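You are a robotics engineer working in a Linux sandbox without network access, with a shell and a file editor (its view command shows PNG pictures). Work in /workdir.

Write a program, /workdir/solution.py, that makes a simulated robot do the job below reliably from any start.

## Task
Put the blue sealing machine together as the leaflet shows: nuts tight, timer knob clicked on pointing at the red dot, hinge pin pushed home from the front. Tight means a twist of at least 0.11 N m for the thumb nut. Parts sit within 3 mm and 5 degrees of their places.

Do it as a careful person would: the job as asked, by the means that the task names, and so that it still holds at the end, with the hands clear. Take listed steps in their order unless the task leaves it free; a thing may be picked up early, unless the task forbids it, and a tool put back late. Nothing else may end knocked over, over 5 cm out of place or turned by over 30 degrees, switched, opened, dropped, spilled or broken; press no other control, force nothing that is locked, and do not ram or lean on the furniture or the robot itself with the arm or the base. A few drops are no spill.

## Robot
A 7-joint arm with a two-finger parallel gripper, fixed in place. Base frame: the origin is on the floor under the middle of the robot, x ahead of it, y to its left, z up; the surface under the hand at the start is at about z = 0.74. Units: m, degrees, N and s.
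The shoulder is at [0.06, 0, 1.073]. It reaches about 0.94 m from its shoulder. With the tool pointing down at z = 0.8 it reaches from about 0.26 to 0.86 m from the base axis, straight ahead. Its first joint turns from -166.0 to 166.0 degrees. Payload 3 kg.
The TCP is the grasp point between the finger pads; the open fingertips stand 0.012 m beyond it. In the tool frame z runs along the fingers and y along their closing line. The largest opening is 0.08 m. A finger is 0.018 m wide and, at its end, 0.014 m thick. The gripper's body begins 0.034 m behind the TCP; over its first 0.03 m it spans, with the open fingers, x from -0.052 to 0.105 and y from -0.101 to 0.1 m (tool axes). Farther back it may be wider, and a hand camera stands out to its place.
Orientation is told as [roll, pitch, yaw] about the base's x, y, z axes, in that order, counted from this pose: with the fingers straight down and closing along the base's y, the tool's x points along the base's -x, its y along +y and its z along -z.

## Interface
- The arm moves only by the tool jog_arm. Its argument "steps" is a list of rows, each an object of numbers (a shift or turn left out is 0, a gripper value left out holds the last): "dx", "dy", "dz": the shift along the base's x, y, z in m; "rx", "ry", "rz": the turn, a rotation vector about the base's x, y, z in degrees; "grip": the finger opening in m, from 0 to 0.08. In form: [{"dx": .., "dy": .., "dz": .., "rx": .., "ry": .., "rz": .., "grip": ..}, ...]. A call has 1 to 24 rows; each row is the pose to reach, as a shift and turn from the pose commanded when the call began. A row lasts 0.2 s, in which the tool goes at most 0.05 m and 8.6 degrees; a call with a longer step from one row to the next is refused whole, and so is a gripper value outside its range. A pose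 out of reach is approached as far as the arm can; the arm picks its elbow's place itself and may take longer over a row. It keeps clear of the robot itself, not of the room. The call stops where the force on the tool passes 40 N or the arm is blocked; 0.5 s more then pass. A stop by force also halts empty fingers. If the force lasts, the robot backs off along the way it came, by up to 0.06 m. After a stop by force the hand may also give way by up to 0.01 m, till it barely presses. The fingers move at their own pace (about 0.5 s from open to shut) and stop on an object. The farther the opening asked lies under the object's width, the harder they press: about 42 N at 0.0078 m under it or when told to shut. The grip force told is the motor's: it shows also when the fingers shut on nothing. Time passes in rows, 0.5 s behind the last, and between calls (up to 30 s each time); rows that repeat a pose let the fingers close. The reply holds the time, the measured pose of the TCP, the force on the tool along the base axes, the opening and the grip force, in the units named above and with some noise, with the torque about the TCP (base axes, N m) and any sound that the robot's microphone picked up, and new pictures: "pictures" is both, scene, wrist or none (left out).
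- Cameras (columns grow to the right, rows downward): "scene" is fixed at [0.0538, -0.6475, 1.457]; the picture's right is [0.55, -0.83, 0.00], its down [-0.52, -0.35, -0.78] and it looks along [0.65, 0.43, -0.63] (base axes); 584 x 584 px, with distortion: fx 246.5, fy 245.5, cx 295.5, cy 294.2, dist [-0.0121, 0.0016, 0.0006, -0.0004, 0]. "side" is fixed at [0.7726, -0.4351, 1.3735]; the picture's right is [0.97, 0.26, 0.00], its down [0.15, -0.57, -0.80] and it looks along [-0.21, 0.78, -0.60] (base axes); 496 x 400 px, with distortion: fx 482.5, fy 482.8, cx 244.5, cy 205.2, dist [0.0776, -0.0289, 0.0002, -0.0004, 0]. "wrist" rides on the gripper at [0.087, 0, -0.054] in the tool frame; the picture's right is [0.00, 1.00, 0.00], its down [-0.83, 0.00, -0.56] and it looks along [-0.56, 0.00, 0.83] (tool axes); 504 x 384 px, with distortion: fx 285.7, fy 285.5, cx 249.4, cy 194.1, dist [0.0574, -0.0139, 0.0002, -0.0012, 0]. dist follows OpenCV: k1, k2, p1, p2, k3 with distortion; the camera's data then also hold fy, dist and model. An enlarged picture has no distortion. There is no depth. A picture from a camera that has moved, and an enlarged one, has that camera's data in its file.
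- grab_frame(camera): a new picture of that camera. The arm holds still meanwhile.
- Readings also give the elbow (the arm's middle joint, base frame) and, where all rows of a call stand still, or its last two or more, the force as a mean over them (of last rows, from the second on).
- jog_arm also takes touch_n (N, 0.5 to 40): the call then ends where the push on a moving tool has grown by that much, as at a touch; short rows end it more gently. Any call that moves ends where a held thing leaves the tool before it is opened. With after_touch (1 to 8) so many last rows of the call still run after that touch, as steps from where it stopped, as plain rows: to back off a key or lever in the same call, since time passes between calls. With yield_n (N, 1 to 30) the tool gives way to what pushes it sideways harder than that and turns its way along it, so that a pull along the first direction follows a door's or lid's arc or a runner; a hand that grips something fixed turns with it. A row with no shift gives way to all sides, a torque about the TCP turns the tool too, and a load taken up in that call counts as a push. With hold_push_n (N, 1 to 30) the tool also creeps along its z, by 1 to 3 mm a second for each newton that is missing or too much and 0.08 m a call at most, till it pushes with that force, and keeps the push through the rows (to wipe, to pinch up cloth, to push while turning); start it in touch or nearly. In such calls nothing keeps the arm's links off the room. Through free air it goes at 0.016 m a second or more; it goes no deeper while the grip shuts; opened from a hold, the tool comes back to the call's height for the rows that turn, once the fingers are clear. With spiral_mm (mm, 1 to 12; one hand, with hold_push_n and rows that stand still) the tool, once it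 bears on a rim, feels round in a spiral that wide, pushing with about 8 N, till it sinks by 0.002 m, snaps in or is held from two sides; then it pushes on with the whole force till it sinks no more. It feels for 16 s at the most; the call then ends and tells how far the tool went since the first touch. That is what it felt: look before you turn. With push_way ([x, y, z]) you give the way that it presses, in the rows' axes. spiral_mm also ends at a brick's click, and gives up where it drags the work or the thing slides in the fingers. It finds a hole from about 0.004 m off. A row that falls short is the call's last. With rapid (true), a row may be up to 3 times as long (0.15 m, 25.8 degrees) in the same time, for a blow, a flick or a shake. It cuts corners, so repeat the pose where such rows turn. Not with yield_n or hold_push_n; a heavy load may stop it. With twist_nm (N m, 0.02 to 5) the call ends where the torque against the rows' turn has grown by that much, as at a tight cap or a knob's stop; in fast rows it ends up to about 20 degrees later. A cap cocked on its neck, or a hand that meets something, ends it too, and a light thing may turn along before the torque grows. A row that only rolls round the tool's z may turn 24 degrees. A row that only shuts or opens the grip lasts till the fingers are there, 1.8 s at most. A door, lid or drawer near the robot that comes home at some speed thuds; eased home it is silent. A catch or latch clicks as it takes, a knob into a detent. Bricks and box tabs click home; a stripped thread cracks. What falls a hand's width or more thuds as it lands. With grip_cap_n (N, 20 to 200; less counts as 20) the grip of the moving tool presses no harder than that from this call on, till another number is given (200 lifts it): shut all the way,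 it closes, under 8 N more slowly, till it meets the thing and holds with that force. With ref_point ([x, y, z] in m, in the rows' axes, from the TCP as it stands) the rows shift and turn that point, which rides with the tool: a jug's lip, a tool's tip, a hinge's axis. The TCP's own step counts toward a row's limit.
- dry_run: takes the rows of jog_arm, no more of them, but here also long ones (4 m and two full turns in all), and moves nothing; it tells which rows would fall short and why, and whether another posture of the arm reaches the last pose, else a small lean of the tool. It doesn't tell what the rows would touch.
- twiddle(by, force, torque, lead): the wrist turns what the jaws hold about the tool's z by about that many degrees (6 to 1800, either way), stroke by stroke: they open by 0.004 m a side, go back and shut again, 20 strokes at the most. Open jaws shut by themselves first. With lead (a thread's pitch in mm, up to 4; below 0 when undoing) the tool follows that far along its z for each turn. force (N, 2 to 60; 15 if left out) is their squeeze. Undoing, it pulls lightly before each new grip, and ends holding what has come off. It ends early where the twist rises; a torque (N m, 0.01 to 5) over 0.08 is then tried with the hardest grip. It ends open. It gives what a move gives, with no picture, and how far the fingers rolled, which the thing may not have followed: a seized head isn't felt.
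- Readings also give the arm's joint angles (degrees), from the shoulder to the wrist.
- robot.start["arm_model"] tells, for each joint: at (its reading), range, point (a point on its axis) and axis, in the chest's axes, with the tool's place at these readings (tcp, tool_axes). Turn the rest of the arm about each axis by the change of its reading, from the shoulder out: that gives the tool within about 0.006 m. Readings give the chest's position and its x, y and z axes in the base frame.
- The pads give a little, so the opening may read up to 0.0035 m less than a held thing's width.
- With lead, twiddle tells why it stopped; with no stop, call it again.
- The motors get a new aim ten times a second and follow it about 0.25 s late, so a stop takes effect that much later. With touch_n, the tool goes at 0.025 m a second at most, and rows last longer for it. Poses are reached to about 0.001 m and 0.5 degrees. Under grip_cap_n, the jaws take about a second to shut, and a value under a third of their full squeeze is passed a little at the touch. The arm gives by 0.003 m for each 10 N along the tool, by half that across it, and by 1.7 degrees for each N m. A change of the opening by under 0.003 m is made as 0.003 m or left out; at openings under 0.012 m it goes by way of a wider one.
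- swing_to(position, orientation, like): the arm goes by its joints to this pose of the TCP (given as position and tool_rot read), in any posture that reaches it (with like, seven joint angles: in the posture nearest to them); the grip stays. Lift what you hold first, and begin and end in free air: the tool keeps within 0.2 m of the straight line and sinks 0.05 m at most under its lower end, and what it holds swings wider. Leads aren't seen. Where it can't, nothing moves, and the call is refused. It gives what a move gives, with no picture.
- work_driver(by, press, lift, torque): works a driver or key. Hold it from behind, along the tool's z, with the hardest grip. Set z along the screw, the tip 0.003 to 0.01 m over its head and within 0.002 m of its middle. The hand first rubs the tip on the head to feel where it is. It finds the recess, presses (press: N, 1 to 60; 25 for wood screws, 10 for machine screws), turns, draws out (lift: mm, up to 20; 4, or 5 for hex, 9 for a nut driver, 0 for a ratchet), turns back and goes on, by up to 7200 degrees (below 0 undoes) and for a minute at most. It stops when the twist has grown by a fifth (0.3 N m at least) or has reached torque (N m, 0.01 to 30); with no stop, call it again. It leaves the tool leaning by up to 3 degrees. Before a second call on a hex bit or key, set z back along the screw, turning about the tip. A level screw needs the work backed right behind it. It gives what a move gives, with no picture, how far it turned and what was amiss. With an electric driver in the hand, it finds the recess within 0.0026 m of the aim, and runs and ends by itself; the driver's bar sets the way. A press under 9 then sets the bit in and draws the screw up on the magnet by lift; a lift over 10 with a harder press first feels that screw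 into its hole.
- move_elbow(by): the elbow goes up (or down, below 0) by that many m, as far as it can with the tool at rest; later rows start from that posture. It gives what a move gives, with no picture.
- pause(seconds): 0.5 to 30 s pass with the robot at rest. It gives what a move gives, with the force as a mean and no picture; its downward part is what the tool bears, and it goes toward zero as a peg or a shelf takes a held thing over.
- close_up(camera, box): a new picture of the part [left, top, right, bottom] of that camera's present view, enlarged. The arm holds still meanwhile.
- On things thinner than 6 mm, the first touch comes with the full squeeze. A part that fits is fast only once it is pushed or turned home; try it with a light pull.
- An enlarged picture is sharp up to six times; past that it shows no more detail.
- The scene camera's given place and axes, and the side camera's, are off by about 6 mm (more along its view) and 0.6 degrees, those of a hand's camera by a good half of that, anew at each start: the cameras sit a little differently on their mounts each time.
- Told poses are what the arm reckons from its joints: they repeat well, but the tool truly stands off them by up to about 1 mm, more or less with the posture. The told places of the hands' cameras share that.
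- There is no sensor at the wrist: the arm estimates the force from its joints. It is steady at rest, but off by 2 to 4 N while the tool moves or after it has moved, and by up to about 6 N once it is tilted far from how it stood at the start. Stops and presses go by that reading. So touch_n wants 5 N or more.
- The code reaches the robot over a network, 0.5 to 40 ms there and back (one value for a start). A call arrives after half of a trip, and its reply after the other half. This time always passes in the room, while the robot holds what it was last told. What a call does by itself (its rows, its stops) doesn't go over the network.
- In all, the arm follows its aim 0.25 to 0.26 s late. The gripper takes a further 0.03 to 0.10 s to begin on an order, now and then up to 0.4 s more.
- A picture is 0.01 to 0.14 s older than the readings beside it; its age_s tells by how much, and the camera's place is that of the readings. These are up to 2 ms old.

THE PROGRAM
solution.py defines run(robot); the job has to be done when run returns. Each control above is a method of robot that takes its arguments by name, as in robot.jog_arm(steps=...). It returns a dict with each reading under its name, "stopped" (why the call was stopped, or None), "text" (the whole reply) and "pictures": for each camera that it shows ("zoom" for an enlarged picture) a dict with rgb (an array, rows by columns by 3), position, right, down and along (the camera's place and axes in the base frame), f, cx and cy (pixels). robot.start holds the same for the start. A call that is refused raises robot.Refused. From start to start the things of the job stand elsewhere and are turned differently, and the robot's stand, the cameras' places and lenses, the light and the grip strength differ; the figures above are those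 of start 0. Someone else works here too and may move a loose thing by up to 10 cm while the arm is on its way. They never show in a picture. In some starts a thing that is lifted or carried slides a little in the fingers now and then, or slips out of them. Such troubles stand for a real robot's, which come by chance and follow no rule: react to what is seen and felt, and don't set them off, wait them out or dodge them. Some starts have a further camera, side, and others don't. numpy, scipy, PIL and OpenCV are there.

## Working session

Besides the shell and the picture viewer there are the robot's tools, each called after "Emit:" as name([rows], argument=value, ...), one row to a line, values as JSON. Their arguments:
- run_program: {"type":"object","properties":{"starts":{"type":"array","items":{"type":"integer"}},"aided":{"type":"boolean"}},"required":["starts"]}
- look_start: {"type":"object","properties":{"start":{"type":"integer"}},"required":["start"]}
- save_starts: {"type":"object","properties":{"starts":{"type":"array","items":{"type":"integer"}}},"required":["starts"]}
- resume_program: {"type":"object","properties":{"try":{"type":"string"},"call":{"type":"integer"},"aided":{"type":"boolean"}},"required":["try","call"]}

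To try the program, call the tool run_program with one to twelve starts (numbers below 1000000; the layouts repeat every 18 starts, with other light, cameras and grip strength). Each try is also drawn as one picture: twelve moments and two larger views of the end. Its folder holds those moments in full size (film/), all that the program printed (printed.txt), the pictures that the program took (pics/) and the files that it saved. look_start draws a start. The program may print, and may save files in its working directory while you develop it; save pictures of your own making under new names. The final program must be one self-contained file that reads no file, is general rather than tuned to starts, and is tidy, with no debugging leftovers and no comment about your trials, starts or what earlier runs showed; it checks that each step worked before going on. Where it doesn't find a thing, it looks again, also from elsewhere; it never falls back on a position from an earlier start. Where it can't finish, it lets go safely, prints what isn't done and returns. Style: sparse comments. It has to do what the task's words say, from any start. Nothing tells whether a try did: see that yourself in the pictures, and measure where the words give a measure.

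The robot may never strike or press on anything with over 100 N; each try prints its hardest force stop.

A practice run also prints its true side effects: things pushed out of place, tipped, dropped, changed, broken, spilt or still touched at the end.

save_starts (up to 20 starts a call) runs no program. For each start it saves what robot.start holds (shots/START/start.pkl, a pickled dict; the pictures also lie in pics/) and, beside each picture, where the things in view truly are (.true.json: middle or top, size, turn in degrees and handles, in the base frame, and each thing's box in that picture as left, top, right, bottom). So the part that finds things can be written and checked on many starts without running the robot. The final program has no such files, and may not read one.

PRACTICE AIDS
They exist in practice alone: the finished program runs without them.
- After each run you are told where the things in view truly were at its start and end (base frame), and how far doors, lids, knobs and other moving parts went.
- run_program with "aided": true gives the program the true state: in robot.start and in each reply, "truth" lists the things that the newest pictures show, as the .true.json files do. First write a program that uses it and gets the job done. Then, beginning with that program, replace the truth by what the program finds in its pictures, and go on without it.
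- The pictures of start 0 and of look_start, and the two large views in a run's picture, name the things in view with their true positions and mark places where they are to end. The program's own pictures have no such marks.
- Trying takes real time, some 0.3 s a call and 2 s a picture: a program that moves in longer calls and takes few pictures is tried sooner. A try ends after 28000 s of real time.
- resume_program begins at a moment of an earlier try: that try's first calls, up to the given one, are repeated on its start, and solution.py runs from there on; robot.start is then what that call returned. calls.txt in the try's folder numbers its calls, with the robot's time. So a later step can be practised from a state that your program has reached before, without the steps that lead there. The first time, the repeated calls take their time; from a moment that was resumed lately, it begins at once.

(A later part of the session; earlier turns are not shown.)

```bash
cd /workdir && cat src/g_handle.py
```

```text
# ---------------------------------------------------------------- keeping sight of things

def toppled(thing):
    return abs(roll_of(thing.pose)) > 9 if thing.kind.fold else tilt_of(thing.pose) > 30


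class Watcher(Bench):
    """Keeps the record of things true to what the camera shows."""

    def __init__(self, robot):
        super().__init__(robot)
        self.last_seen = {}

    def loose(self, kind):
        return [thing for thing in self.things if thing.kind in kind.forms and not thing.fitted]

    def lose(self, thing, near):
        self.things.remove(thing)
        self.held, self.last_seen[thing.kind.name] = None, near

    def views_of(self, *points, size=50):
        view = self.arm.look()
        return [view] + [self.arm.zoom(view, point, size) for point in points if view.inside(view.project(point), -15)]

    def refit_base(self, views, doubt=1.5):
        base = self.base
        pivot = pose(*self.arm.hand[:2, 3], base.pose[2, 3], yaw_of(base.pose))
        T, share = locate(views, BASE, base.pose, [doubt, doubt, 1, 0.15, 0.15, doubt / 3], self.bodies(base), pivot)
        if share > 0.45:
            self.move_base(T)
        return share > 0.45

    def move_base(self, T):
        change = T @ inv(self.base.pose)
        for thing in self.things:
            if thing.fitted or thing is self.base:
                thing.pose = change @ thing.pose

    def recover_base(self):
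        for height, twist in ((150, 0), (230, 40), (230, -40), (180, 100)):
            self.travel(self.viewpoint(self.base.middle, height, self.arm.bearing(self.base.middle) + twist))
            view = self.arm.look()
            if self.refit_base([view], 5):
                return
            found = detect(view, BASE, [pose(z=self.table + BED)], self.base.middle, 160)
            if found and found[0].merit > 0.3:
                return self.move_base(found[0].pose)
        raise Trouble("the base is nowhere to be seen")

    def close_view(self, thing, view):
        return self.arm.zoom(view, thing.middle, 70 + thing.kind.size) if thing.kind.size < 80 else view

    def look_at(self, thing, yaw):
        self.travel(self.viewpoint(thing.middle, 110 + max(0.0, thing.kind.size - 170) * 0.6, yaw), grip=80)
        view = self.arm.look()
        self.note_bare_table(view)
        return self.close_view(thing, view)

    def confirm(self, thing, yaw):
        """Checks from above that a thing still lies as noted. Returns the view that shows it."""
        kind = thing.kind
        if apply(inv(self.viewpoint(thing.middle, 110, yaw)), thing.middle)[0] < -25:
            yaw = self.arm.bearing(thing.middle)
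        view = self.look_at(thing, yaw)
        lies = [pose(z=thing.pose[2, 3]) @ rotation_of(thing.pose)] if tilt_of(thing.pose) < 3 else []
        found = detect(view, kind, lies, thing.middle, 22, self.bodies(thing), 2)
        self.refit([view], thing, [2, 2, 0.7, 0.3, 0.3, 1])
        best = max([thing] + found, key=lambda guess: guess.merit)
        note('confirm',kind.name,thing.pose,thing.merit,*[x for f in found[:1] for x in (f.pose,f.merit)])
        thing.pose = best.pose
        if best.merit < (0.35 if thing.studied else 0.45):
            self.lose(thing, thing.middle)
            return None
        for other in self.things:
            beside = other is not thing and gap(other.pose, thing.pose)[0] < 60
            if beside and other.kind.fold == 180 and not other.fitted:
                T, share = locate([view], other.kind, other.pose, [1.5, 1.5, 0.7, 0.3, 0.3, 0.5], self.bodies(other))
                other.pose = T if share > 0.45 else other.pose
        return view

    def study(self, thing):
        """Looks at a stray thing from two sides to learn how it lies. Returns it, if it is truly there."""
        kind, bearing, views, guesses = thing.kind, self.arm.bearing(thing.middle), [], []
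        level = apply(thing.pose, kind.shape.points)[:, 2].min()
        level = self.table if level < self.table + 7 or kind in (LEVER, HOLDER) else level
        for twist in (-35, 55):
            views.append(self.look_at(thing, bearing + twist))
            for form in kind.forms:
                for lie in form.lies:
                    guesses += detect(views[-1], form, [raised(lie, level)], thing.middle, 28, self.bodies(), 3)[:1]
            thing = max(guesses, key=lambda guess: guess.merit, default=None)
            if thing is None or thing.merit < 0.15:
                return None
        rolled = [Thing(thing.kind, kind.rolled(thing.pose, roll)) for roll in kind.rolls]
        for guess in guesses + rolled:
            self.refit(views, guess, [2, 2, 3, 8, 2, 0.7] if kind.size > 80 else [2, 2, 3, 1.5, 1.5, 4])
        thing = max(guesses + rolled, key=lambda guess: guess.merit - 0.08 * (guess in rolled))
        note('study',kind.name,thing.pose,[round(float(g.merit),2) for g in guesses+rolled])
        thing.pose, thing.studied = squared(kind, thing.pose), True
        if not toppled(thing):
            thing.pose = kind.rolled(thing.pose, -roll_of(thing.pose))
        return thing if thing.merit > 0.45 else None

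    def outlooks(self, near):
        """Views of ever more of the table, beginning round a point."""
        arm, base = self.arm, self.base
        places = [(near, 170, 0), (near, 270, 0), (near, 200, 100), (near, 200, 175), (near, 200, -80)]
        places = [] if near is None else places
        places += [(apply(base.pose, [x, 0, -BED]) + 70 * unit(base.middle - arm.shoulder), 210, twist)
                   for x, twist in ((90, 175), (90, 90), (-110, 175), (-110, -80))]
        for point, height, twist in places:
            self.travel(self.viewpoint([*point[:2], self.table], height, arm.bearing(point) + twist), grip=80)
            yield arm.look()
        for (pitch, radius), turn in product(((10, 620), (20, 420)), (-45, -20, 5, 30, 50)):
            yield self.lookout(arm.bearing(base.middle) + turn, pitch, radius)

    def search(self, kind, near):
        """Finds a thing of this kind that isn't where it was, or hasn't been seen yet."""
        levels = (0,) if kind is HOLDER else (0, BED + 2) if kind.size < 80 else (0, RAILS, BED + 2)
        lies = [raised(lie, self.table + level) for level in levels for lie in kind.lies]
        refuted = []
        for view in self.outlooks(near):
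            eye = view.pose
            ahead = eye[:3, 3] + eye[:3, 2] * (self.table - eye[2, 3]) / eye[2, 2]
            found = [thing for form in kind.forms for lie in lies
                     for thing in detect(view, form, [lie], ahead, eye[2, 3] - self.table, self.bodies(), 4)
                     if thing.merit > (0.38 if kind.size < 80 else 0.25) and self.plausible(thing, refuted)]
            for candidate in distinct(found)[:2]:
                note('candidate',kind.name,candidate.pose,candidate.merit)
                thing = self.study(candidate)
                if thing and self.plausible(thing):
                    return self.things.append(thing)
                refuted.append(candidate)

    def plausible(self, thing, refuted=()):
        x, y, z = apply(inv(self.base.pose), thing.middle)
        on_base = -172 < x < 132 and abs(y) < 44
        known = self.all_of(thing.kind) + list(refuted)
        return (on_base == (z > -5) and np.hypot(x, y) < 650
                and all(np.linalg.norm(thing.middle - other.middle) > 12 for other in known))

    def take_stock(self):
        """Looks for what the survey has missed, so that the hand can keep clear of it."""
        on_rails = [thing.middle for kind, level, _ in STOCK if level for thing in self.loose(kind)]
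        for kind, level, number in STOCK:
            if len(self.loose(kind)) < number:
                self.search(kind, np.median(on_rails, axis=0) if level and on_rails else None)

    def choose(self, kind):
        if kind.name in self.last_seen or not self.loose(kind):
            self.search(kind, self.last_seen.pop(kind.name, None))
        if not self.loose(kind):
            raise Missing(f"no {kind.name} is to be seen")
        return min(self.loose(kind), key=lambda thing: (not thing.studied, self.radius(thing.pose)))


# ---------------------------------------------------------------- taking and setting down

LEANS = ([(0, 0)] + [(sign * pitch, 0) for pitch in (6, 12, 17, 22, 27) for sign in (-1, 1)]
         + list(product((-27, -22, -15, 0, 15, 22, 27), (-14, -7, 7, 14))))
TIPPINGS = [pose(pitch=pitch) for pitch in range(-24, 44)] + [pose(roll=roll) for roll in range(-46, 47)]


def tipping_for(in_hand):
    """The lean of the hand, close above the table, that brings what it holds nearest to upright."""
    return max(TIPPINGS, key=lambda T: T[2, :3] @ in_hand[:3, 2])


def gape(thing, aside=0):
    return round(GRIPS[thing.kind].width + (16 if toppled(thing) and thing.kind.fold else 7) + 2 * abs(aside))


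def cheapest(options):
    return min(options, key=lambda option: option[0], default=(np.inf, None))


class Handler(Watcher):
    """Takes parts in a hold that suits their seat, and watches them in the fingers."""

    def __init__(self, robot):
        super().__init__(robot)
        self.misses = []  # hand poses at which a grasp has failed

    def holds(self, thing):
        """Hand poses in the part's frame, with their costs."""
        kind, grip = thing.kind, GRIPS[thing.kind]
        for (cost, x, yaw), (pitch, roll) in product(grip.holds, LEANS):
            if kind.size > 80:
                corner = 9.6 * abs(np.sin(np.radians(pitch))) * (1.0 if kind is COVER else 0.4)
                depth = grip.depth + corner - grip.width / 2 * abs(np.tan(np.radians(roll)))
                hold = pose(x, 0, depth, yaw, pitch, roll) @ pose(z=TIP)
                yield cost + abs(pitch) / 2 + (MAKESHIFT + abs(roll) if roll else 0), hold
                continue
            if not roll or kind is HOLDER:
                hold = pose(roll=1.3 * roll) @ pose(x, 0, grip.depth + 6, yaw, pitch) @ pose(z=TIP - 6)
                yield cost + abs(pitch) / 2 + abs(roll) / 4, hold
            if not kind.fold:
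                hold = pose(x, 0, 16.5, yaw + 5, pitch, 0.75 * roll) @ pose(z=TIP - 6)
                yield MAKESHIFT + abs(pitch) / 2 + abs(roll), hold

    def righting_holds(self, thing):
        """Holds on a toppled part: the nearer to upright the hand can then tip it, the better."""
        if thing.kind.fold:
            spine = pose(*thing.middle) @ rotation_of(thing.pose) @ pose(roll=-roll_of(thing.pose))
            hands = [(abs(x) / 4, spine @ pose(x, 0, 0, yaw, pitch, roll) @ pose(z=TIP - 12)) for x, yaw, pitch, roll
                     in product((0, -22, 22, -60, 60), (0, 180), (0, -15, 15), (0, -9, 9, -18, 18))]
        else:
            yaws = heading(thing.pose[:3, 2]) + np.arange(0, 360, 180 if tilt_of(thing.pose) < 150 else 20)
            hands = [(0, pose(*thing.middle, yaw, pitch) @ pose(z=TIP - 6))
                     for yaw in yaws for pitch in (-24, -12, 0, 15, 30, 43)]
        for cost, hand in hands:
            in_hand = inv(hand) @ thing.pose
            tipped = tipping_for(in_hand)
            strain = (tilt_of(hand) ** 2 + tilt_of(tipped) ** 2) / 300
            yield MAKESHIFT + cost + tilt_of(tipped @ in_hand) + strain, inv(in_hand)

    def unhindered(self, thing, hold):
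        """The hold, raised until the fingertips clear what the part lies on."""
        width, T = GRIPS[thing.kind].width, thing.pose @ hold
        limit = 14 if thing is self.held or toppled(thing) and thing.kind.fold else 5
        tips = skin(-9.6, 9.6, width / 2, width / 2 + 18, -TIP, 2 - TIP, 4, 0)
        overlap = -self.room(T, np.vstack([tips, tips * [1, -1, 1, 1]]), [thing]) - 0.1
        return inv(thing.pose) @ raised(T, np.clip(overlap, 0, limit))

    def awkwardness(self, T):
        if not self.within_reach(T):
            return np.inf
        return abs(self.arm.twist(T) - 30) / 60 + max(0.0, 25 - self.arm.slack(T)) / 6

    def tightness(self, T, thing, aside=0):
        """A cost for the lack of room round the hand, infinite where it doesn't fit."""
        cloud = np.vstack([hand_skin(gape(thing, k)) for k in {0, aside / 2, aside}])
        body, but = cloud[:, 3] > 3, [] if thing.kind is HOLDER else [thing]
        room = self.room(T, cloud[body], but)
        if room < -3 or self.room(raised(T, 0.8), cloud[~body], but) < 0:
            return np.inf
        return max(0.0, 8 - room) / 3 + 6 * max(0.0, -room)

    def fits(self, T, thing):
        return self.within_reach(T) and self.tightness(T, thing) < np.inf

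    def effort(self, thing, place, hold, aside=0):
        """The cost of holding a part at a place, and for the pin also at the other end of its travel."""
        total, leeway = 0.0, 3 if thing is self.held else 0
        for back in (leeway, PIN_TRAVEL) if thing.kind in (PIN, HOLDER) else (0,):
            T = place @ pose(-back, aside) @ hold
            total += self.awkwardness(T)
            total += self.tightness(T, thing, aside) if total < np.inf else 0
        return total

    def best_seat(self, thing, hold, seats):
        hold = inv(squared(PIN, inv(hold))) if thing.kind is HOLDER else hold
        places = [(self.base.pose @ raised(seat, GRIPS[thing.kind].drop), seat) for seat in seats]
        bounds = [self.awkwardness(place @ hold) + tilt_of(seat) for place, seat in places]
        best = np.inf, None
        for k in np.argsort(bounds):
            if bounds[k] < best[0]:
                place, seat = places[k]
                best = cheapest([best, (self.effort(thing, place, hold) + tilt_of(seat), seat)])
        return best

    def misses_at(self, T):
        return sum(np.linalg.norm(T[:3, 3] - M[:3, 3]) < 32 and abs(T[:3, 1] @ M[:3, 1]) > 0.9 for M in self.misses)

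    def plan(self, thing, seats=()):
        """The best hold for taking a part to one of its seats or, without seats, for lifting it at all.

        Where room is short the hand stands aside, and the closing fingers sweep the part over.
        """
        holds = [(cost + 30 * self.misses_at(thing.pose @ hold), hold) for cost, hold
                 in (self.righting_holds if toppled(thing) else self.holds)(thing) if cost < MAKESHIFT or not seats]
        options = [(cost + abs(aside) / 3, hold, aside) for cost, hold in holds
                   for aside in ((0, -12, 12, -24, 24) if thing.kind.fold == 180 else (0,))]
        bounds = [cost + self.awkwardness(thing.pose @ pose(y=aside) @ hold) for cost, hold, aside in options]
        best = 45 if seats else np.inf, None
        for k in np.argsort(bounds):
            if bounds[k] < best[0]:
                cost, hold, aside = options[k]
                hold = self.unhindered(thing, hold)
                cost += self.effort(thing, thing.pose, hold, aside)
                cost += self.best_seat(thing, hold, seats)[0] if seats and cost < best[0] else 0
                best = cheapest([best, (cost, (hold, aside))])
        return best[1]

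    def take(self, thing, view, hold, aside):
        arm, kind, width = self.arm, thing.kind, GRIPS[thing.kind].width
        self.travel(raised(thing.pose @ pose(y=aside) @ hold, 38), grip=gape(thing, aside))
        views = self.views_of(apply(thing.pose @ hold, [0, 0, -8]), size=60) + [view]
        sigma = [1.5, 1.5, 1.2, 0.5, 0.5, 1.0 if kind.fold or toppled(thing) else 0.01]
        T, share = locate(views, kind, thing.pose, sigma, self.bodies(thing))
        if share < 0.35 or locate(views[:-1], kind, T, np.full(6, 0.3), self.bodies(thing))[1] < 0.25:
            self.lose(thing, thing.middle)
            raise Trouble(f"the {kind.name} doesn't show as it should")
        T = T if kind.fold else untwisted(T, thing.pose) if toppled(thing) else T
        thing.pose = T
        target = T @ pose(y=aside) @ self.unhindered(thing, hold)
        grounded = apply(target, self.cloud()[:, :3])[:, 2].min() < self.table + 1
        self.misses.append(target)
        arm.move(raised(target, 20), speed=100)
        if arm.move(raised(target, -4 * grounded), speed=8 if grounded else 20, touch=7, free=False) or grounded:
            if gap(arm.hand, target)[0] > 5:
                raise Trouble(f"the fingers met something beside the {kind.name}")
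            arm.move(raised(arm.goal, arm.hand[2, 3] - arm.goal[2, 3] + (0.25 if kind is WIRE else 0.6)), free=False)
        arm.grip(0)
        note('take',kind.name,'hold',hold,aside,'err',inv(target)@arm.hand,arm.opening,arm.reply['finger_force'],'slack',arm.slack(target))
        square = abs(arm.opening + 0.9 - width) < 2.4
        if not (square or toppled(thing) and arm.opening > 2):
            raise Trouble(f"the fingers didn't close on the {kind.name}")
        self.misses.pop()
        self.held, self.in_hand = thing, inv(arm.hand) @ thing.pose
        if square and kind in (LEVER, COVER) and abs(roll_of(self.in_hand)) < 35:
            self.in_hand = kind.rolled(self.in_hand, -roll_of(self.in_hand))
        self.in_hand[1, 3] -= apply(self.in_hand, kind.middle)[1]
        if kind is HOLDER:
            self.held, thing.kind = Thing(PIN, thing.pose), EMPTY_HOLDER
            self.things.append(self.held)
            self.in_hand = squared(PIN, self.in_hand)
            arm.move(pose(*-PIN_TRAVEL * thing.pose[:3, 0]) @ arm.goal, speed=30, free=False)
            note('drawn',arm.force)

    def still_held(self):
        return self.held is not None and self.arm.opening > 0.4 * GRIPS[self.held.kind].width

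    def held_views(self, *marks):
        points = apply(self.in_hand, [(-7, 0, 0), (22, 0, 0)]) if self.held.kind is PIN else [(-8, 0, -8)]
        return self.views_of(*marks, *apply(self.arm.hand, points))

    def refit_held(self, views):
        """Measures how the part sits in the fingers. Returns how far it has slid."""
        thing, hand = self.held, views[0].hand
        if not self.still_held():
            raise Trouble(f"the {thing.kind.name} has left the fingers")
        spin, fits = 0.5 if thing.kind.fold else 0.01, []
        for sigma in ([0.8, 0.4, 0.6, 1, 1, spin], [4, 0.6, 3, 3, 7, 2 * spin], [9, 1, 5, 5, 16, 4 * spin]):
            fits.append(locate(views, thing.kind, hand @ self.in_hand, sigma, self.bodies(thing), hand @ pose(z=-6)))
            if fits[-1][1] > 0.7:
                break
        T, share = fits[np.argmax([share - 0.1 * k for k, (_, share) in enumerate(fits)])]
        if share < 0.3:
            raise Trouble(f"the {thing.kind.name} can't be made out in the fingers")
        before, self.in_hand = self.in_hand, inv(hand) @ T
        return np.linalg.norm(apply(before - self.in_hand, thing.kind.shape.points), axis=1).max()

    def release(self, rise=45):
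        thing = self.held
        thing.pose, self.held = self.arm.hand @ self.in_hand, None
        self.arm.grip(self.arm.opening + 8)
        if rise:
            self.arm.move(raised(self.arm.goal, rise), speed=90, dwell=1)
        return thing

    def free_places(self, length, width, away_from=(0, 0)):
        """Level poses amid so much bare table, within easy reach, the nearest first."""
        cells = self.cells[::5, ::5].reshape(-1, 2)
        radius = np.linalg.norm(cells - self.arm.shoulder[:2], axis=1)
        apart = np.linalg.norm(cells - away_from[:2], axis=1) > 130 + length / 2
        cells = cells[(radius > 400) & (radius < 700) & apart & self.is_bare(cells)]
        patch = skin(-length / 2, length / 2, -width / 2, width / 2, 3, 3, 8, 0)[::2]
        for cell in sorted(cells, key=lambda c: np.linalg.norm(c - self.arm.hand[:2, 3])):
            for turn in (0, 180, 45, -135, -45, 135, 90, -90):
                T = pose(*cell, self.table, self.arm.bearing(cell) + turn)
                if self.is_bare(apply(T, patch[:, :3])).all() and self.room(T, patch) > 2:
                    yield T

    def putting_poses(self, seats, away_from):
        """Hand poses that set the held part on bare table as near upright as can be, each with
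        whether it could then be taken as is wanted."""
        thing, kind, hold = self.held, self.held.kind, inv(self.in_hand)
        tipped, cloud = tipping_for(self.in_hand), hand_skin(gape(thing))
        lean = tipped @ self.in_hand
        lowest = min(apply(lean, kind.shape.points)[:, 2].min(),
                     (apply(tipped, cloud[:, :3])[:, 2] - cloud[:, 3]).min())
        leans = [kind.lies[0]] if kind is PIN or tilt_of(lean) < (16 if kind.fold else 8) else []
        leans.append(raised(lean, 0.4 - lowest))
        roomy = self.free_places(240, 220) if tilt_of(lean) > 30 and kind.size < 80 else ()
        places = chain(islice(roomy, 100), self.free_places(max(kind.size + 16, 76), 76, away_from))
        for lean, place in product(leans, islice(places, 600)):
            thing.pose = place @ pose(*-apply(lean, kind.middle)[:2]) @ lean
            target = thing.pose @ self.unhindered(thing, hold)
            if self.within_reach(target, 25) and self.tightness(target, thing) < np.inf:
                yield target, lean is leans[0] and (tilt_of(lean) > 8 or self.plan(thing, seats) is not None)

    def set_down(self, seats=(), away_from=(0, 0)):
        arm, thing, chosen = self.arm, self.held, None
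        for target, handy in islice(self.putting_poses(seats, away_from), 40):
            chosen = target if handy or chosen is None else chosen
            if handy:
                break
        if chosen is None:
            raise Trouble(f"there is no room to set the {thing.kind.name} down")
        note('set down',chosen,chosen@self.in_hand)
        self.travel(raised(chosen, 18))
        if arm.move(raised(chosen, 0.5), speed=15, touch=6, free=False):
            arm.move(raised(arm.goal, 0.5), free=False)
        self.release()
        if tilt_of(thing.pose) > 8:
            self.lose(thing, thing.middle)
        else:
            thing.pose = pose(*thing.pose[:2, 3], self.table, yaw_of(thing.pose)) @ thing.kind.lies[0]
            thing.studied = True

    def make_room(self, thing):
        """Shoves a part out of a tight spot, or moves away a loose part that hems it in."""
        way = self.shove_for(thing)
        if way:
            return self.shove(thing, *way)
        others = [other for other in self.things if other.kind in GRIPS and other.kind is not HOLDER
                  and not other.fitted and other is not thing]
        others.sort(key=lambda other: np.linalg.norm(other.middle - thing.middle) - other.kind.size / 3)
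        everything, gone = self.things, []
        for other in others[:5]:
            gone.append(other)
            self.things = [staying for staying in everything if staying not in gone]
            freed, self.things = self.plan(thing) or self.shove_for(thing, *gone), everything
            view = freed and self.confirm(other, self.arm.bearing(other.middle))
            way = view and self.plan(other)
            if way:
                vacancy = copy(other)
                self.take(other, view, *way)
                self.set_down(away_from=thing.middle)
                self.look_at(vacancy, self.arm.bearing(vacancy.middle))
                return
        self.lose(thing, thing.middle)
        raise Trouble(f"the {thing.kind.name} can't be taken as it lies")

    def shove_for(self, thing, *gone):
        """A hand pose with the fingertips behind a long part, and a shift that brings it where it can be taken."""
        place, points = thing.pose, apply(thing.pose, thing.kind.shape.points)
        cloud, yaw = np.c_[points, np.zeros(len(points))], heading(place[:3, 0])
        vacated = np.vstack([points] + [apply(other.pose, other.kind.shape.points) for other in gone])[:, :2]
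        for length, turn in product((50, 90, 130, 180) if thing.kind.size > 80 else (), (90, -90, 0, 180)):
            way = pose(yaw=yaw + turn)[:3, 0]
            behind = ((thing.middle - points) @ way).max() + (13 if turn % 180 else gape(thing) / 2 + 18)
            (x, y, _), shift = thing.middle - behind * way, length * way
            swept = np.vstack([points + shift / 2, points + shift])[:, :2]
            if (self.is_bare(swept) | (cdist(swept, vacated).min(1) < 22)).mean() < 0.93:
                continue
            if min(self.room(pose(*shift * s), cloud, [thing]) for s in (0.25, 0.5, 0.75, 1)) < -3:
                continue
            starts = [pose(x, y, self.table + 0.3 + abs(pitch) / 6, yaw + side, pitch) @ pose(z=TIP)
                      for pitch in (0, 12, -12, 20, -20) for side in (90, -90)]
            starts = [T for T in starts if not self.misses_at(T)
                      and all(self.fits(pose(*shift * s) @ T, thing) for s in (0, 0.3, 0.6, 1))]
            thing.pose = pose(*shift) @ place
            freed, thing.pose = starts and self.plan(thing), place
            if freed:
                return starts[0], shift

    def shove(self, thing, start, shift):
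        arm = self.arm
        self.misses.append(start)
        self.lose(thing, thing.middle + shift)
        self.travel(raised(start, 20), grip=gape(thing))
        arm.move(raised(start, -4), speed=8, touch=7, free=False)
        if gap(arm.hand, start)[0] < 3:
            skimming = raised(arm.goal, arm.hand[2, 3] - arm.goal[2, 3] + 0.5)
            arm.move(skimming, free=False)
            self.slide(pose(*shift) @ skimming)
        note('shove',start,shift,arm.hand,arm.force)

    def slide(self, target):
        """Goes gently toward a pose, until it is reached or a touch repeats at the same place."""
        for _ in range(5):
            before = self.arm.hand
            if not self.arm.move(target, speed=10, touch=6, free=False) or gap(before, self.arm.hand)[0] < 0.8:
                break
            note('touch',self.arm.hand,self.arm.force)

    def turn_over(self):
        """Swings the upturned cover, held by one end, past the vertical, and lays it down over its other end."""
        arm, thing = self.arm, self.held
        arc = [pose(-75, 0, 2 + 14 * s, pitch=80 * s - 80) @ pose(149, pitch=180 - 140 * s)
               for s in np.linspace(0, 1, 13)]
        for place in self.free_places(210, 80):
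            way = [place @ T for T in [pose(-50, 0, 200), raised(arc[0], 50)] + arc]
            clear = (self.within_reach(T, 25) and self.tightness(T, thing) < 3 for T in way)
            if abs(arm.twist(place)) < 100 and all(clear):
                note('turn over',place)
                self.travel(way[0])
                arm.move(*way[1:3], speed=60, free=False)
                arm.grip(GRIPS[UPTURNED].width - 4)
                with suppress(Trouble):
                    arm.move(*way[3:], speed=50, free=False)
                arm.grip(60)
                return self.lose(thing, place[:3, 3])
        raise Trouble(f"there is no room to turn the {thing.kind.name} over")

    def fetch(self, kind, seats):
        """Ends with a part of this kind in the fingers, and returns the seat that suits the hold."""
        for _ in range(9):
            if self.held and self.held.kind is kind and tilt_of(self.in_hand) < 32:
                cost, seat = self.best_seat(self.held, inv(self.in_hand), seats)
                if cost < np.inf:
                    return seat
            if self.held:
                self.set_down(seats)
            thing = self.choose(HOLDER if kind is PIN and not self.all_of(EMPTY_HOLDER) else kind)
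            direct = self.plan(thing, seats)
            view = self.confirm(thing, yaw_of(thing.pose @ direct[0]) if direct else self.arm.bearing(thing.middle))
            if view is None:
                continue
            direct = self.plan(thing, seats)
            way = direct or self.plan(thing)
            if not way:
                self.make_room(thing)
                continue
            self.take(thing, view, *way)
            if thing.kind is UPTURNED:
                self.turn_over()
            elif not direct:
                self.set_down(seats)
        raise Trouble(f"no hold on the {kind.name} suits its seat")
```

```bash
cd /workdir && cat src/e_arm.py; cat /tmp/lev.py | cut -c1-200; cat /tmp/mm.py | cut -c1-200; cat dev/lib.py | cut -c1-200; cat dev/wrap.py | cut -c1-200; cat dev/res.sh | cut -c1-250
```

```text
# ---------------------------------------------------------------- the arm

class Trouble(Exception):
    """A step did not go as planned; the caller looks again and retries."""


class Bump(Trouble):
    """The arm ran into something."""


class Missing(Trouble):
    """A part can't be found anywhere."""


class Arm:
    """Moves the hand frame: origin between the pads, z up the fingers, camera on the -x side."""

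    LENS = (-86.6, 0.0, 54.2)

    def __init__(self, robot):
        self.robot = robot
        self.camera, self.pads = Camera(), np.zeros(3)
        self.heard, self.bias = "", np.zeros(3)
        self.take(robot.start)
        lens = View(robot.start["pictures"]["wrist"], self.camera).told
        self.bias = lens[:3, 3] - apply(self.told, self.LENS)
        self.take(robot.start)
        self.from_lens = inv(lens) @ self.told
        self.resync()
        model = robot.start["arm_model"]
        joints = np.array(model["point"]) * 1000
        self.shoulder = joints[1] + np.array(robot.start["chest position"]) * 1000
        self.stretch = np.linalg.norm(joints[3] - joints[1]) + np.linalg.norm(joints[4] - joints[3])
        to_wrist = joints[4] - np.array(model["tcp"]) * 1000
        self.wrist_up = abs(to_wrist @ model["axis"][6])
        self.wrist_aside = np.linalg.norm(np.cross(to_wrist, model["axis"][6]))

    def take(self, reply):
        roll, pitch, yaw = reply["tool_rot"]
        self.told = pose(*np.array(reply["position"]) * 1000 + self.bias, yaw, pitch, roll)
        self.opening = reply["grip_width"] * 1000
        self.force = np.array(reply["wrist_force"], float)
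        self.heard += reply["text"] + "\n"
        self.reply = reply
        return reply

    def snapped(self):
        return bool(re.search(r"heard:.*(snap|click)", self.heard))

    def resync(self):
        self.aim, self.averaged = self.told.copy(), 0

    @property
    def hand(self):
        return self.told @ pose(*self.pads)

    @property
    def goal(self):
        return self.aim @ pose(*self.pads)

    def bearing(self, point):
        return heading(point[:2] - self.shoulder[:2])

    def twist(self, T):
        """The hand's yaw from its bearing, unwrapped over the range of the last joint."""
        return wrap(yaw_of(T) - self.bearing(T[:3, 3]) - 45) + 45

    def slack(self, T):
        """How much farther the arm could stretch at this pose."""
        back = apply(inv(T), self.shoulder) - [0, 0, self.wrist_up]
        return self.stretch - np.hypot(np.hypot(*back[:2]) - self.wrist_aside, back[2])

    def between(self, A, B, speed, rate=6.0):
        bearings = self.bearing(A[:3, 3]), self.bearing(B[:3, 3])
        yaw = self.twist(B) - self.twist(A) + wrap(bearings[1] - bearings[0])
        leans = [turn_between(pose(yaw=yaw_of(T)), T) for T in (A, B)]
        turn = np.hypot(yaw, np.linalg.norm(leans[1] - leans[0]))
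        rows = max(1, int(np.ceil(max(gap(A, B)[0] / (0.2 * speed), turn / rate))))
        path = []
        for s in np.arange(1, rows + 1) / rows:
            s -= 0.04 * np.sin(2 * np.pi * s)
            T = nudge([0, 0, 0, *(leans[0] + s * (leans[1] - leans[0]))]) @ pose(yaw=yaw_of(A) + s * yaw)
            T[:3, 3] = A[:3, 3] + s * (B[:3, 3] - A[:3, 3])
            path.append(T @ pose(*-self.pads))
        return path

    def path(self, targets, speed, rate=6.0):
        return [T for A, B in zip([self.goal, *targets], targets) for T in self.between(A, B, speed, rate)]

    def row(self, T):
        values = np.r_[(T[:3, 3] - self.aim[:3, 3]) / 1000, turn_between(self.aim, T)]
        return dict(zip(("dx", "dy", "dz", "rx", "ry", "rz"), map(float, values)))

    def jog(self, rows, **options):
        try:
            return self.take(self.robot.jog_arm(steps=rows, **options))["stopped"]
        except self.robot.Refused as refusal:
            raise Trouble(str(refusal)) from refusal

    def move(self, *targets, speed=150.0, grip=None, touch=None, free=True, dwell=0, spin=False):
        """Goes through the targets at `speed` mm/s, setting the grip past the first of several.

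        True if a touch of `touch` N ended the move.
        """
        path = self.path(targets, speed, 20.1 if spin else 6.0)
        path += path[-1:] * dwell
        grip_from = len(self.path(targets[:1], speed)) if len(targets) > 1 else 0
        options = {"touch_n": touch} if touch else {"rapid": True} if spin else {}
        while path:
            leg, path = path[:24], path[24:]
            rows = [self.row(T) for T in leg]
            if grip is not None and 0 <= grip_from < len(rows):
                rows[grip_from]["grip"] = min(grip / 1000, 0.08)
            grip_from -= len(rows)
            stopped = self.jog(rows, **options)
            if stopped and touch and "as was asked" in stopped:
                places = np.array([T[:3, 3] for T in [self.aim] + leg])
                line = np.linspace(places[:-1], places[1:], 30).reshape(-1, 3)
                nearest = np.linalg.norm(line - self.told[:3, 3], axis=1).argmin()
                self.aim = leg[nearest % len(leg)].copy()
                self.aim[:3, 3] = line[nearest]
                self.averaged = min(self.averaged, 3)
                return True
            if stopped:
                self.resync()
                raise (Bump if re.search("limit|blocked", stopped) else Trouble)(stopped)
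            self.aim = leg[-1]
        if free:
            # The commanded pose is never told: keep the record of it on the mean of the readings.
            self.averaged = 1 if gap(self.aim, self.told)[0] > 2.5 else min(self.averaged + 1, 8)
            shift = (self.told[:3, 3] - self.aim[:3, 3]) / self.averaged
            self.aim = displaced(self.aim, [*shift, *turn_between(self.aim, self.told) / self.averaged])
        return False

    def settle(self, target):
        """Goes to a nearby pose and trims what friction leaves of the error."""
        self.move(target, speed=25, dwell=1)
        for _ in range(2):
            error = target[:3, 3] - self.hand[:3, 3]
            if np.linalg.norm(error) > 0.45:
                self.move(pose(*0.7 * error) @ self.goal, free=False, dwell=1)

    def feel_down(self):
        """Bears lightly on a rim and circles until the held part sinks in."""
        self.jog([{"dz": 0.0}] * 3, hold_push_n=6, spiral_mm=3, push_way=[0, 0, -1])
        note('feel',self.reply['stopped'],self.force)
        self.resync()

    def sweep(self, poses, shut, opening):
        self.grip(shut)
        self.move(*poses, spin=True, free=False)
        self.grip(opening)

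    def grip(self, opening):
        """Sets the opening, easing upward if the fingertips catch on what is under them."""
        for _ in range(3):
            stopped = self.jog([{"grip": float(np.clip(opening / 1000, 0, 0.08))}])
            if stopped:
                self.resync()
            if not stopped or "limit" not in stopped:
                return
            self.move(raised(self.goal, 0.3), free=False)

    def look(self):
        picture = self.robot.grab_frame(camera="wrist")["pictures"]["wrist"]
        return View(picture, self.camera, self.from_lens @ pose(*self.pads), self.opening)

    def zoom(self, view, point, size):
        """An enlarged picture, `size` mm wide, round a point of the present view."""
        frame = np.array([view.width, view.height])
        half = view.focal[0] * size / 2 / max(apply(inv(view.pose), point)[2], 20)
        half = np.clip(half / view.width, 1 / 12, 0.45) * frame
        middle = np.clip(view.project(point), half, frame - half)
        box = [int(round(v)) for v in np.r_[middle - half, middle + half]]
        picture = self.robot.close_up(camera="wrist", box=box)["pictures"]["zoom"]
        return View(picture, self.camera, self.from_lens @ pose(*self.pads), self.opening)
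RUN='047_start206'
exec(open('/workdir/dev/replay.py').read())
job=job_at(717); cam=job.arm.camera; H=job.arm.from_lens@pose(*job.arm.pads)
job.things=[t for t in job.things if t.kind is not LEVER]
def V(n,o=80): return view_of(f'/workdir/runs/046_start206/pics/{n}_wrist.png',cam,H,o)
locate=_locate
import cv2,numpy as np,glob,sys
fs=sorted(glob.glob(f'runs/{sys.argv[1]}/pics/*_wrist.png'),key=lambda p:int(p.split('/')[-1].split('_')[0]))
print(len(fs)); fs=fs[int(sys.argv[2]):int(sys.argv[3]) or None]
ims=[]
for n in fs:
    im=cv2.imread(n); im=cv2.resize(im,(420,320)); cv2.putText(im,n.split('/')[-1],(5,18),0,0.6,(0,255,255),2); ims.append(im)
ims+=[0*ims[0]]*(-len(ims)%3)
cv2.imwrite('pics/m.png',np.vstack([np.hstack(ims[i:i+3]) for i in range(0,len(ims),3)]))
import pickle, sys, glob, time
for f in sorted(glob.glob('/workdir/src/[a-y]*.py')): exec(compile(open(f).read(),f,'exec'))
np.set_printoptions(precision=2,suppress=True,linewidth=170)
def draw(v,items,sc=1,gain=1):
    im=cv2.resize(v.rgb[:,:,::-1].copy(),None,fx=sc,fy=sc,interpolation=cv2.INTER_CUBIC)
    if gain!=1: im=(255*(im/255.)**(1/gain)).astype(np.uint8)
    for it in items:
        _,px,_,_=v.edges_of(*it)
        for p in px:
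            q=(p+0.5)*sc-0.5; im[int(round(q[1])),int(round(q[0]))]=(0,255,0)
    return im
def mont(ims,cols,fn='/workdir/pics/m.png'):
    h=max(i.shape[0] for i in ims); w=max(i.shape[1] for i in ims)
    W=np.zeros((h*((len(ims)+cols-1)//cols),w*cols,3),np.uint8)
    for k,i in enumerate(ims): W[k//cols*h:k//cols*h+i.shape[0],k%cols*w:k%cols*w+i.shape[1]]=i
    cv2.imwrite(fn,W)
TRUE={'sealer base':(BASE,pose(19.5,0,9.8)),'insulating bar':(BAR,pose(z=-2.5)),'heating wire':(WIRE,pose(z=-1)),'wire cover':(COVER,pose(z=-4.4)),'clamp plate':(PLATE,pose(z=-1.5)),
 'thumb nut':(NUT,pose(z=-7.5)),'timer knob':(KNOB,pose(z=-8.5)),'pressing arm':(LEVER,pose(-136.5,0,5)),'pin block':(HOLDER,pose(0,0,6,90)@pose(-15.5)),'sealer leaflet':(LEAFLET,pose(0,-93,-133))}
def true_pose(t): return pose(*np.array(t['centre'])*1000,t['yaw'])@TRUE[t['name']][1]
import json
def load(run,cam,opening=80):
    out=[]
    for f in sorted(glob.glob(f'/workdir/runs/{run}/pics/*.png')):
        if 'scene' in f or 'side' in f: continue
        out.append(f)
    return out
def view_of(f,cam,H=None,opening=80):
    p=json.load(open(f[:-4]+'.json')); p['rgb']=cv2.imread(f)[:,:,::-1]
    v=View(p,cam)
    if H is not None: v=View(p,cam,H,opening)
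    return v

# ======== dev wrapper
import time, pickle, traceback, os
np.set_printoptions(precision=2, suppress=True, linewidth=200)
_LOG = open('log.txt', 'w'); _N = [0, 0.0]; _FITS = []; _T0 = time.time(); _TRUTH = {}; _SKIP = [0]
def _fmt(a):
    if isinstance(a, np.ndarray) and a.shape == (4, 4):
        return '<%.1f %.1f %.1f|r%.1f p%.1f y%.1f>' % (*a[:3, 3], *Rotation.from_matrix(a[:3, :3]).as_euler('xyz', degrees=True))
    return '%.2f' % a if isinstance(a, (float, np.floating)) else str(a)
def note(*a):
    print(f'[{_N[0]} t{_N[1]:.0f}]', *map(_fmt, a), file=_LOG, flush=True)
class _Robot:
    def __init__(s, r): s._r = r; s.start = r.start; s.Refused = r.Refused; s._f = open('replies.txt', 'w'); s._p = open('replies.pkl', 'wb'); pickle.dump(r.start, s._p)
    def __getattr__(s, n):
        def call(**k):
            _N[0] += 1; r = getattr(s._r, n)(**k); _N[1] = r.get('t', _N[1])
            pickle.dump((n, k, {**r, 'pictures': {c: {a: b for a, b in p.items() if a != 'rgb'} for c, p in r.get('pictures', {}).items()}}), s._p); s._p.flush()
            if n not in ('close_up', 'grab_frame'):
                print(_N[0], n, {a: b for a, b in k.items() if a != 'steps'}, len(k.get('steps', [])), ' | '.join(l for l in r['text'].split('\n') if not l.startswith(('chest', 'elbow'))), file=s._f, 
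            return r
        return call
def shot(name, views, items):
    ims = []
    for v in views:
        im = (255 * (v.rgb[:, :, ::-1] / 255.) ** 0.7).astype(np.uint8).copy()
        for it in items:
            for p in v.edges_of(*it)[1]: im[int(round(p[1])), int(round(p[0]))] = (0, 255, 0); im[int(round(p[1])), int(round(p[0])) + 1] = (0, 255, 0)
        cv2.putText(im, f'{_N[0]} {name}', (4, 14), 0, .5, (255, 255, 255)); ims.append(cv2.resize(im, (504, 384)))
    cv2.imwrite(f'v{_N[0]:04d}_{name.split()[0]}.jpg', np.hstack(ims), [1, 88])
_locate = locate
def locate(views, kind, T, sigma, others=(), pivot=None):
    import sys
    R, share = _locate(views, kind, T, sigma, others, pivot)
    who = sys._getframe(1).f_code.co_name
    if who not in ('detect', '<listcomp>', 'calibrate'):
        note('  ', who, kind.name.split()[-1], R, 'moved', inv(T) @ R, share)
        shot(f'{kind.name.split()[-1]} {share:.2f}', views, [(kind.shape, R, others)])
    return R, share
class _P(pickle.Pickler):
    def persistent_id(s, o):
        if isinstance(o, Kind): return 'K' + o.name
        if isinstance(o, _Robot): return 'R'
        if isinstance(o, type) and globals().get(o.__name__) is o and o.__name__ in ('Job', 'Arm', 'Thing', 'Camera'): return 'C' + o.__name__
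def checkpoint(job):
    import gzip
    steps = job.steps; job.steps = len(steps) + _SKIP[0]
    with gzip.open(f'ck{_N[0]:04d}.gz', 'wb') as f: _P(f).dump(job)
    job.steps = steps
def restore(data, robot):
    import gzip, io
    class U(pickle.Unpickler):
        def persistent_load(s, i):
            return robot if i == 'R' else globals()[i[1:]] if i[0] == 'C' else next(k for k in globals().values() if isinstance(k, Kind) and k.name == i[1:])
    old = U(io.BytesIO(gzip.decompress(data))).load()
    init = Arm.__init__; Arm.__init__ = lambda s, r: None; job = Job(robot); Arm.__init__ = init
    steps = job.steps[-old.steps:]; job.__dict__.update(old.__dict__); job.steps = steps
    return job
_run = run
def run(robot):
    try: _run(_Robot(robot))
    except Exception: note(traceback.format_exc()); print(traceback.format_exc()[-600:])
    note('end', time.time() - _T0, time.process_time())
#!/bin/bash
# res.sh RUN CALL [NSTEPS] [extra.py]: builds a solution.py that goes on from that checkpoint
cd /workdir; python - <<P > /tmp/res.py
import base64
print("def run(robot):\n    import base64\n    _N[0]=$2\n    j=restore(base64.b64decode(%r), robot); j.steps=j.steps[:${3:-99}]; j.assemble(); j.withdraw()" % base64.b64encode(open('runs/$1/ck%04d.gz' % $2,'rb').read()))
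P
cat $4 </dev/null >> /tmp/res.py
dev/mk.sh /tmp/res.py
```

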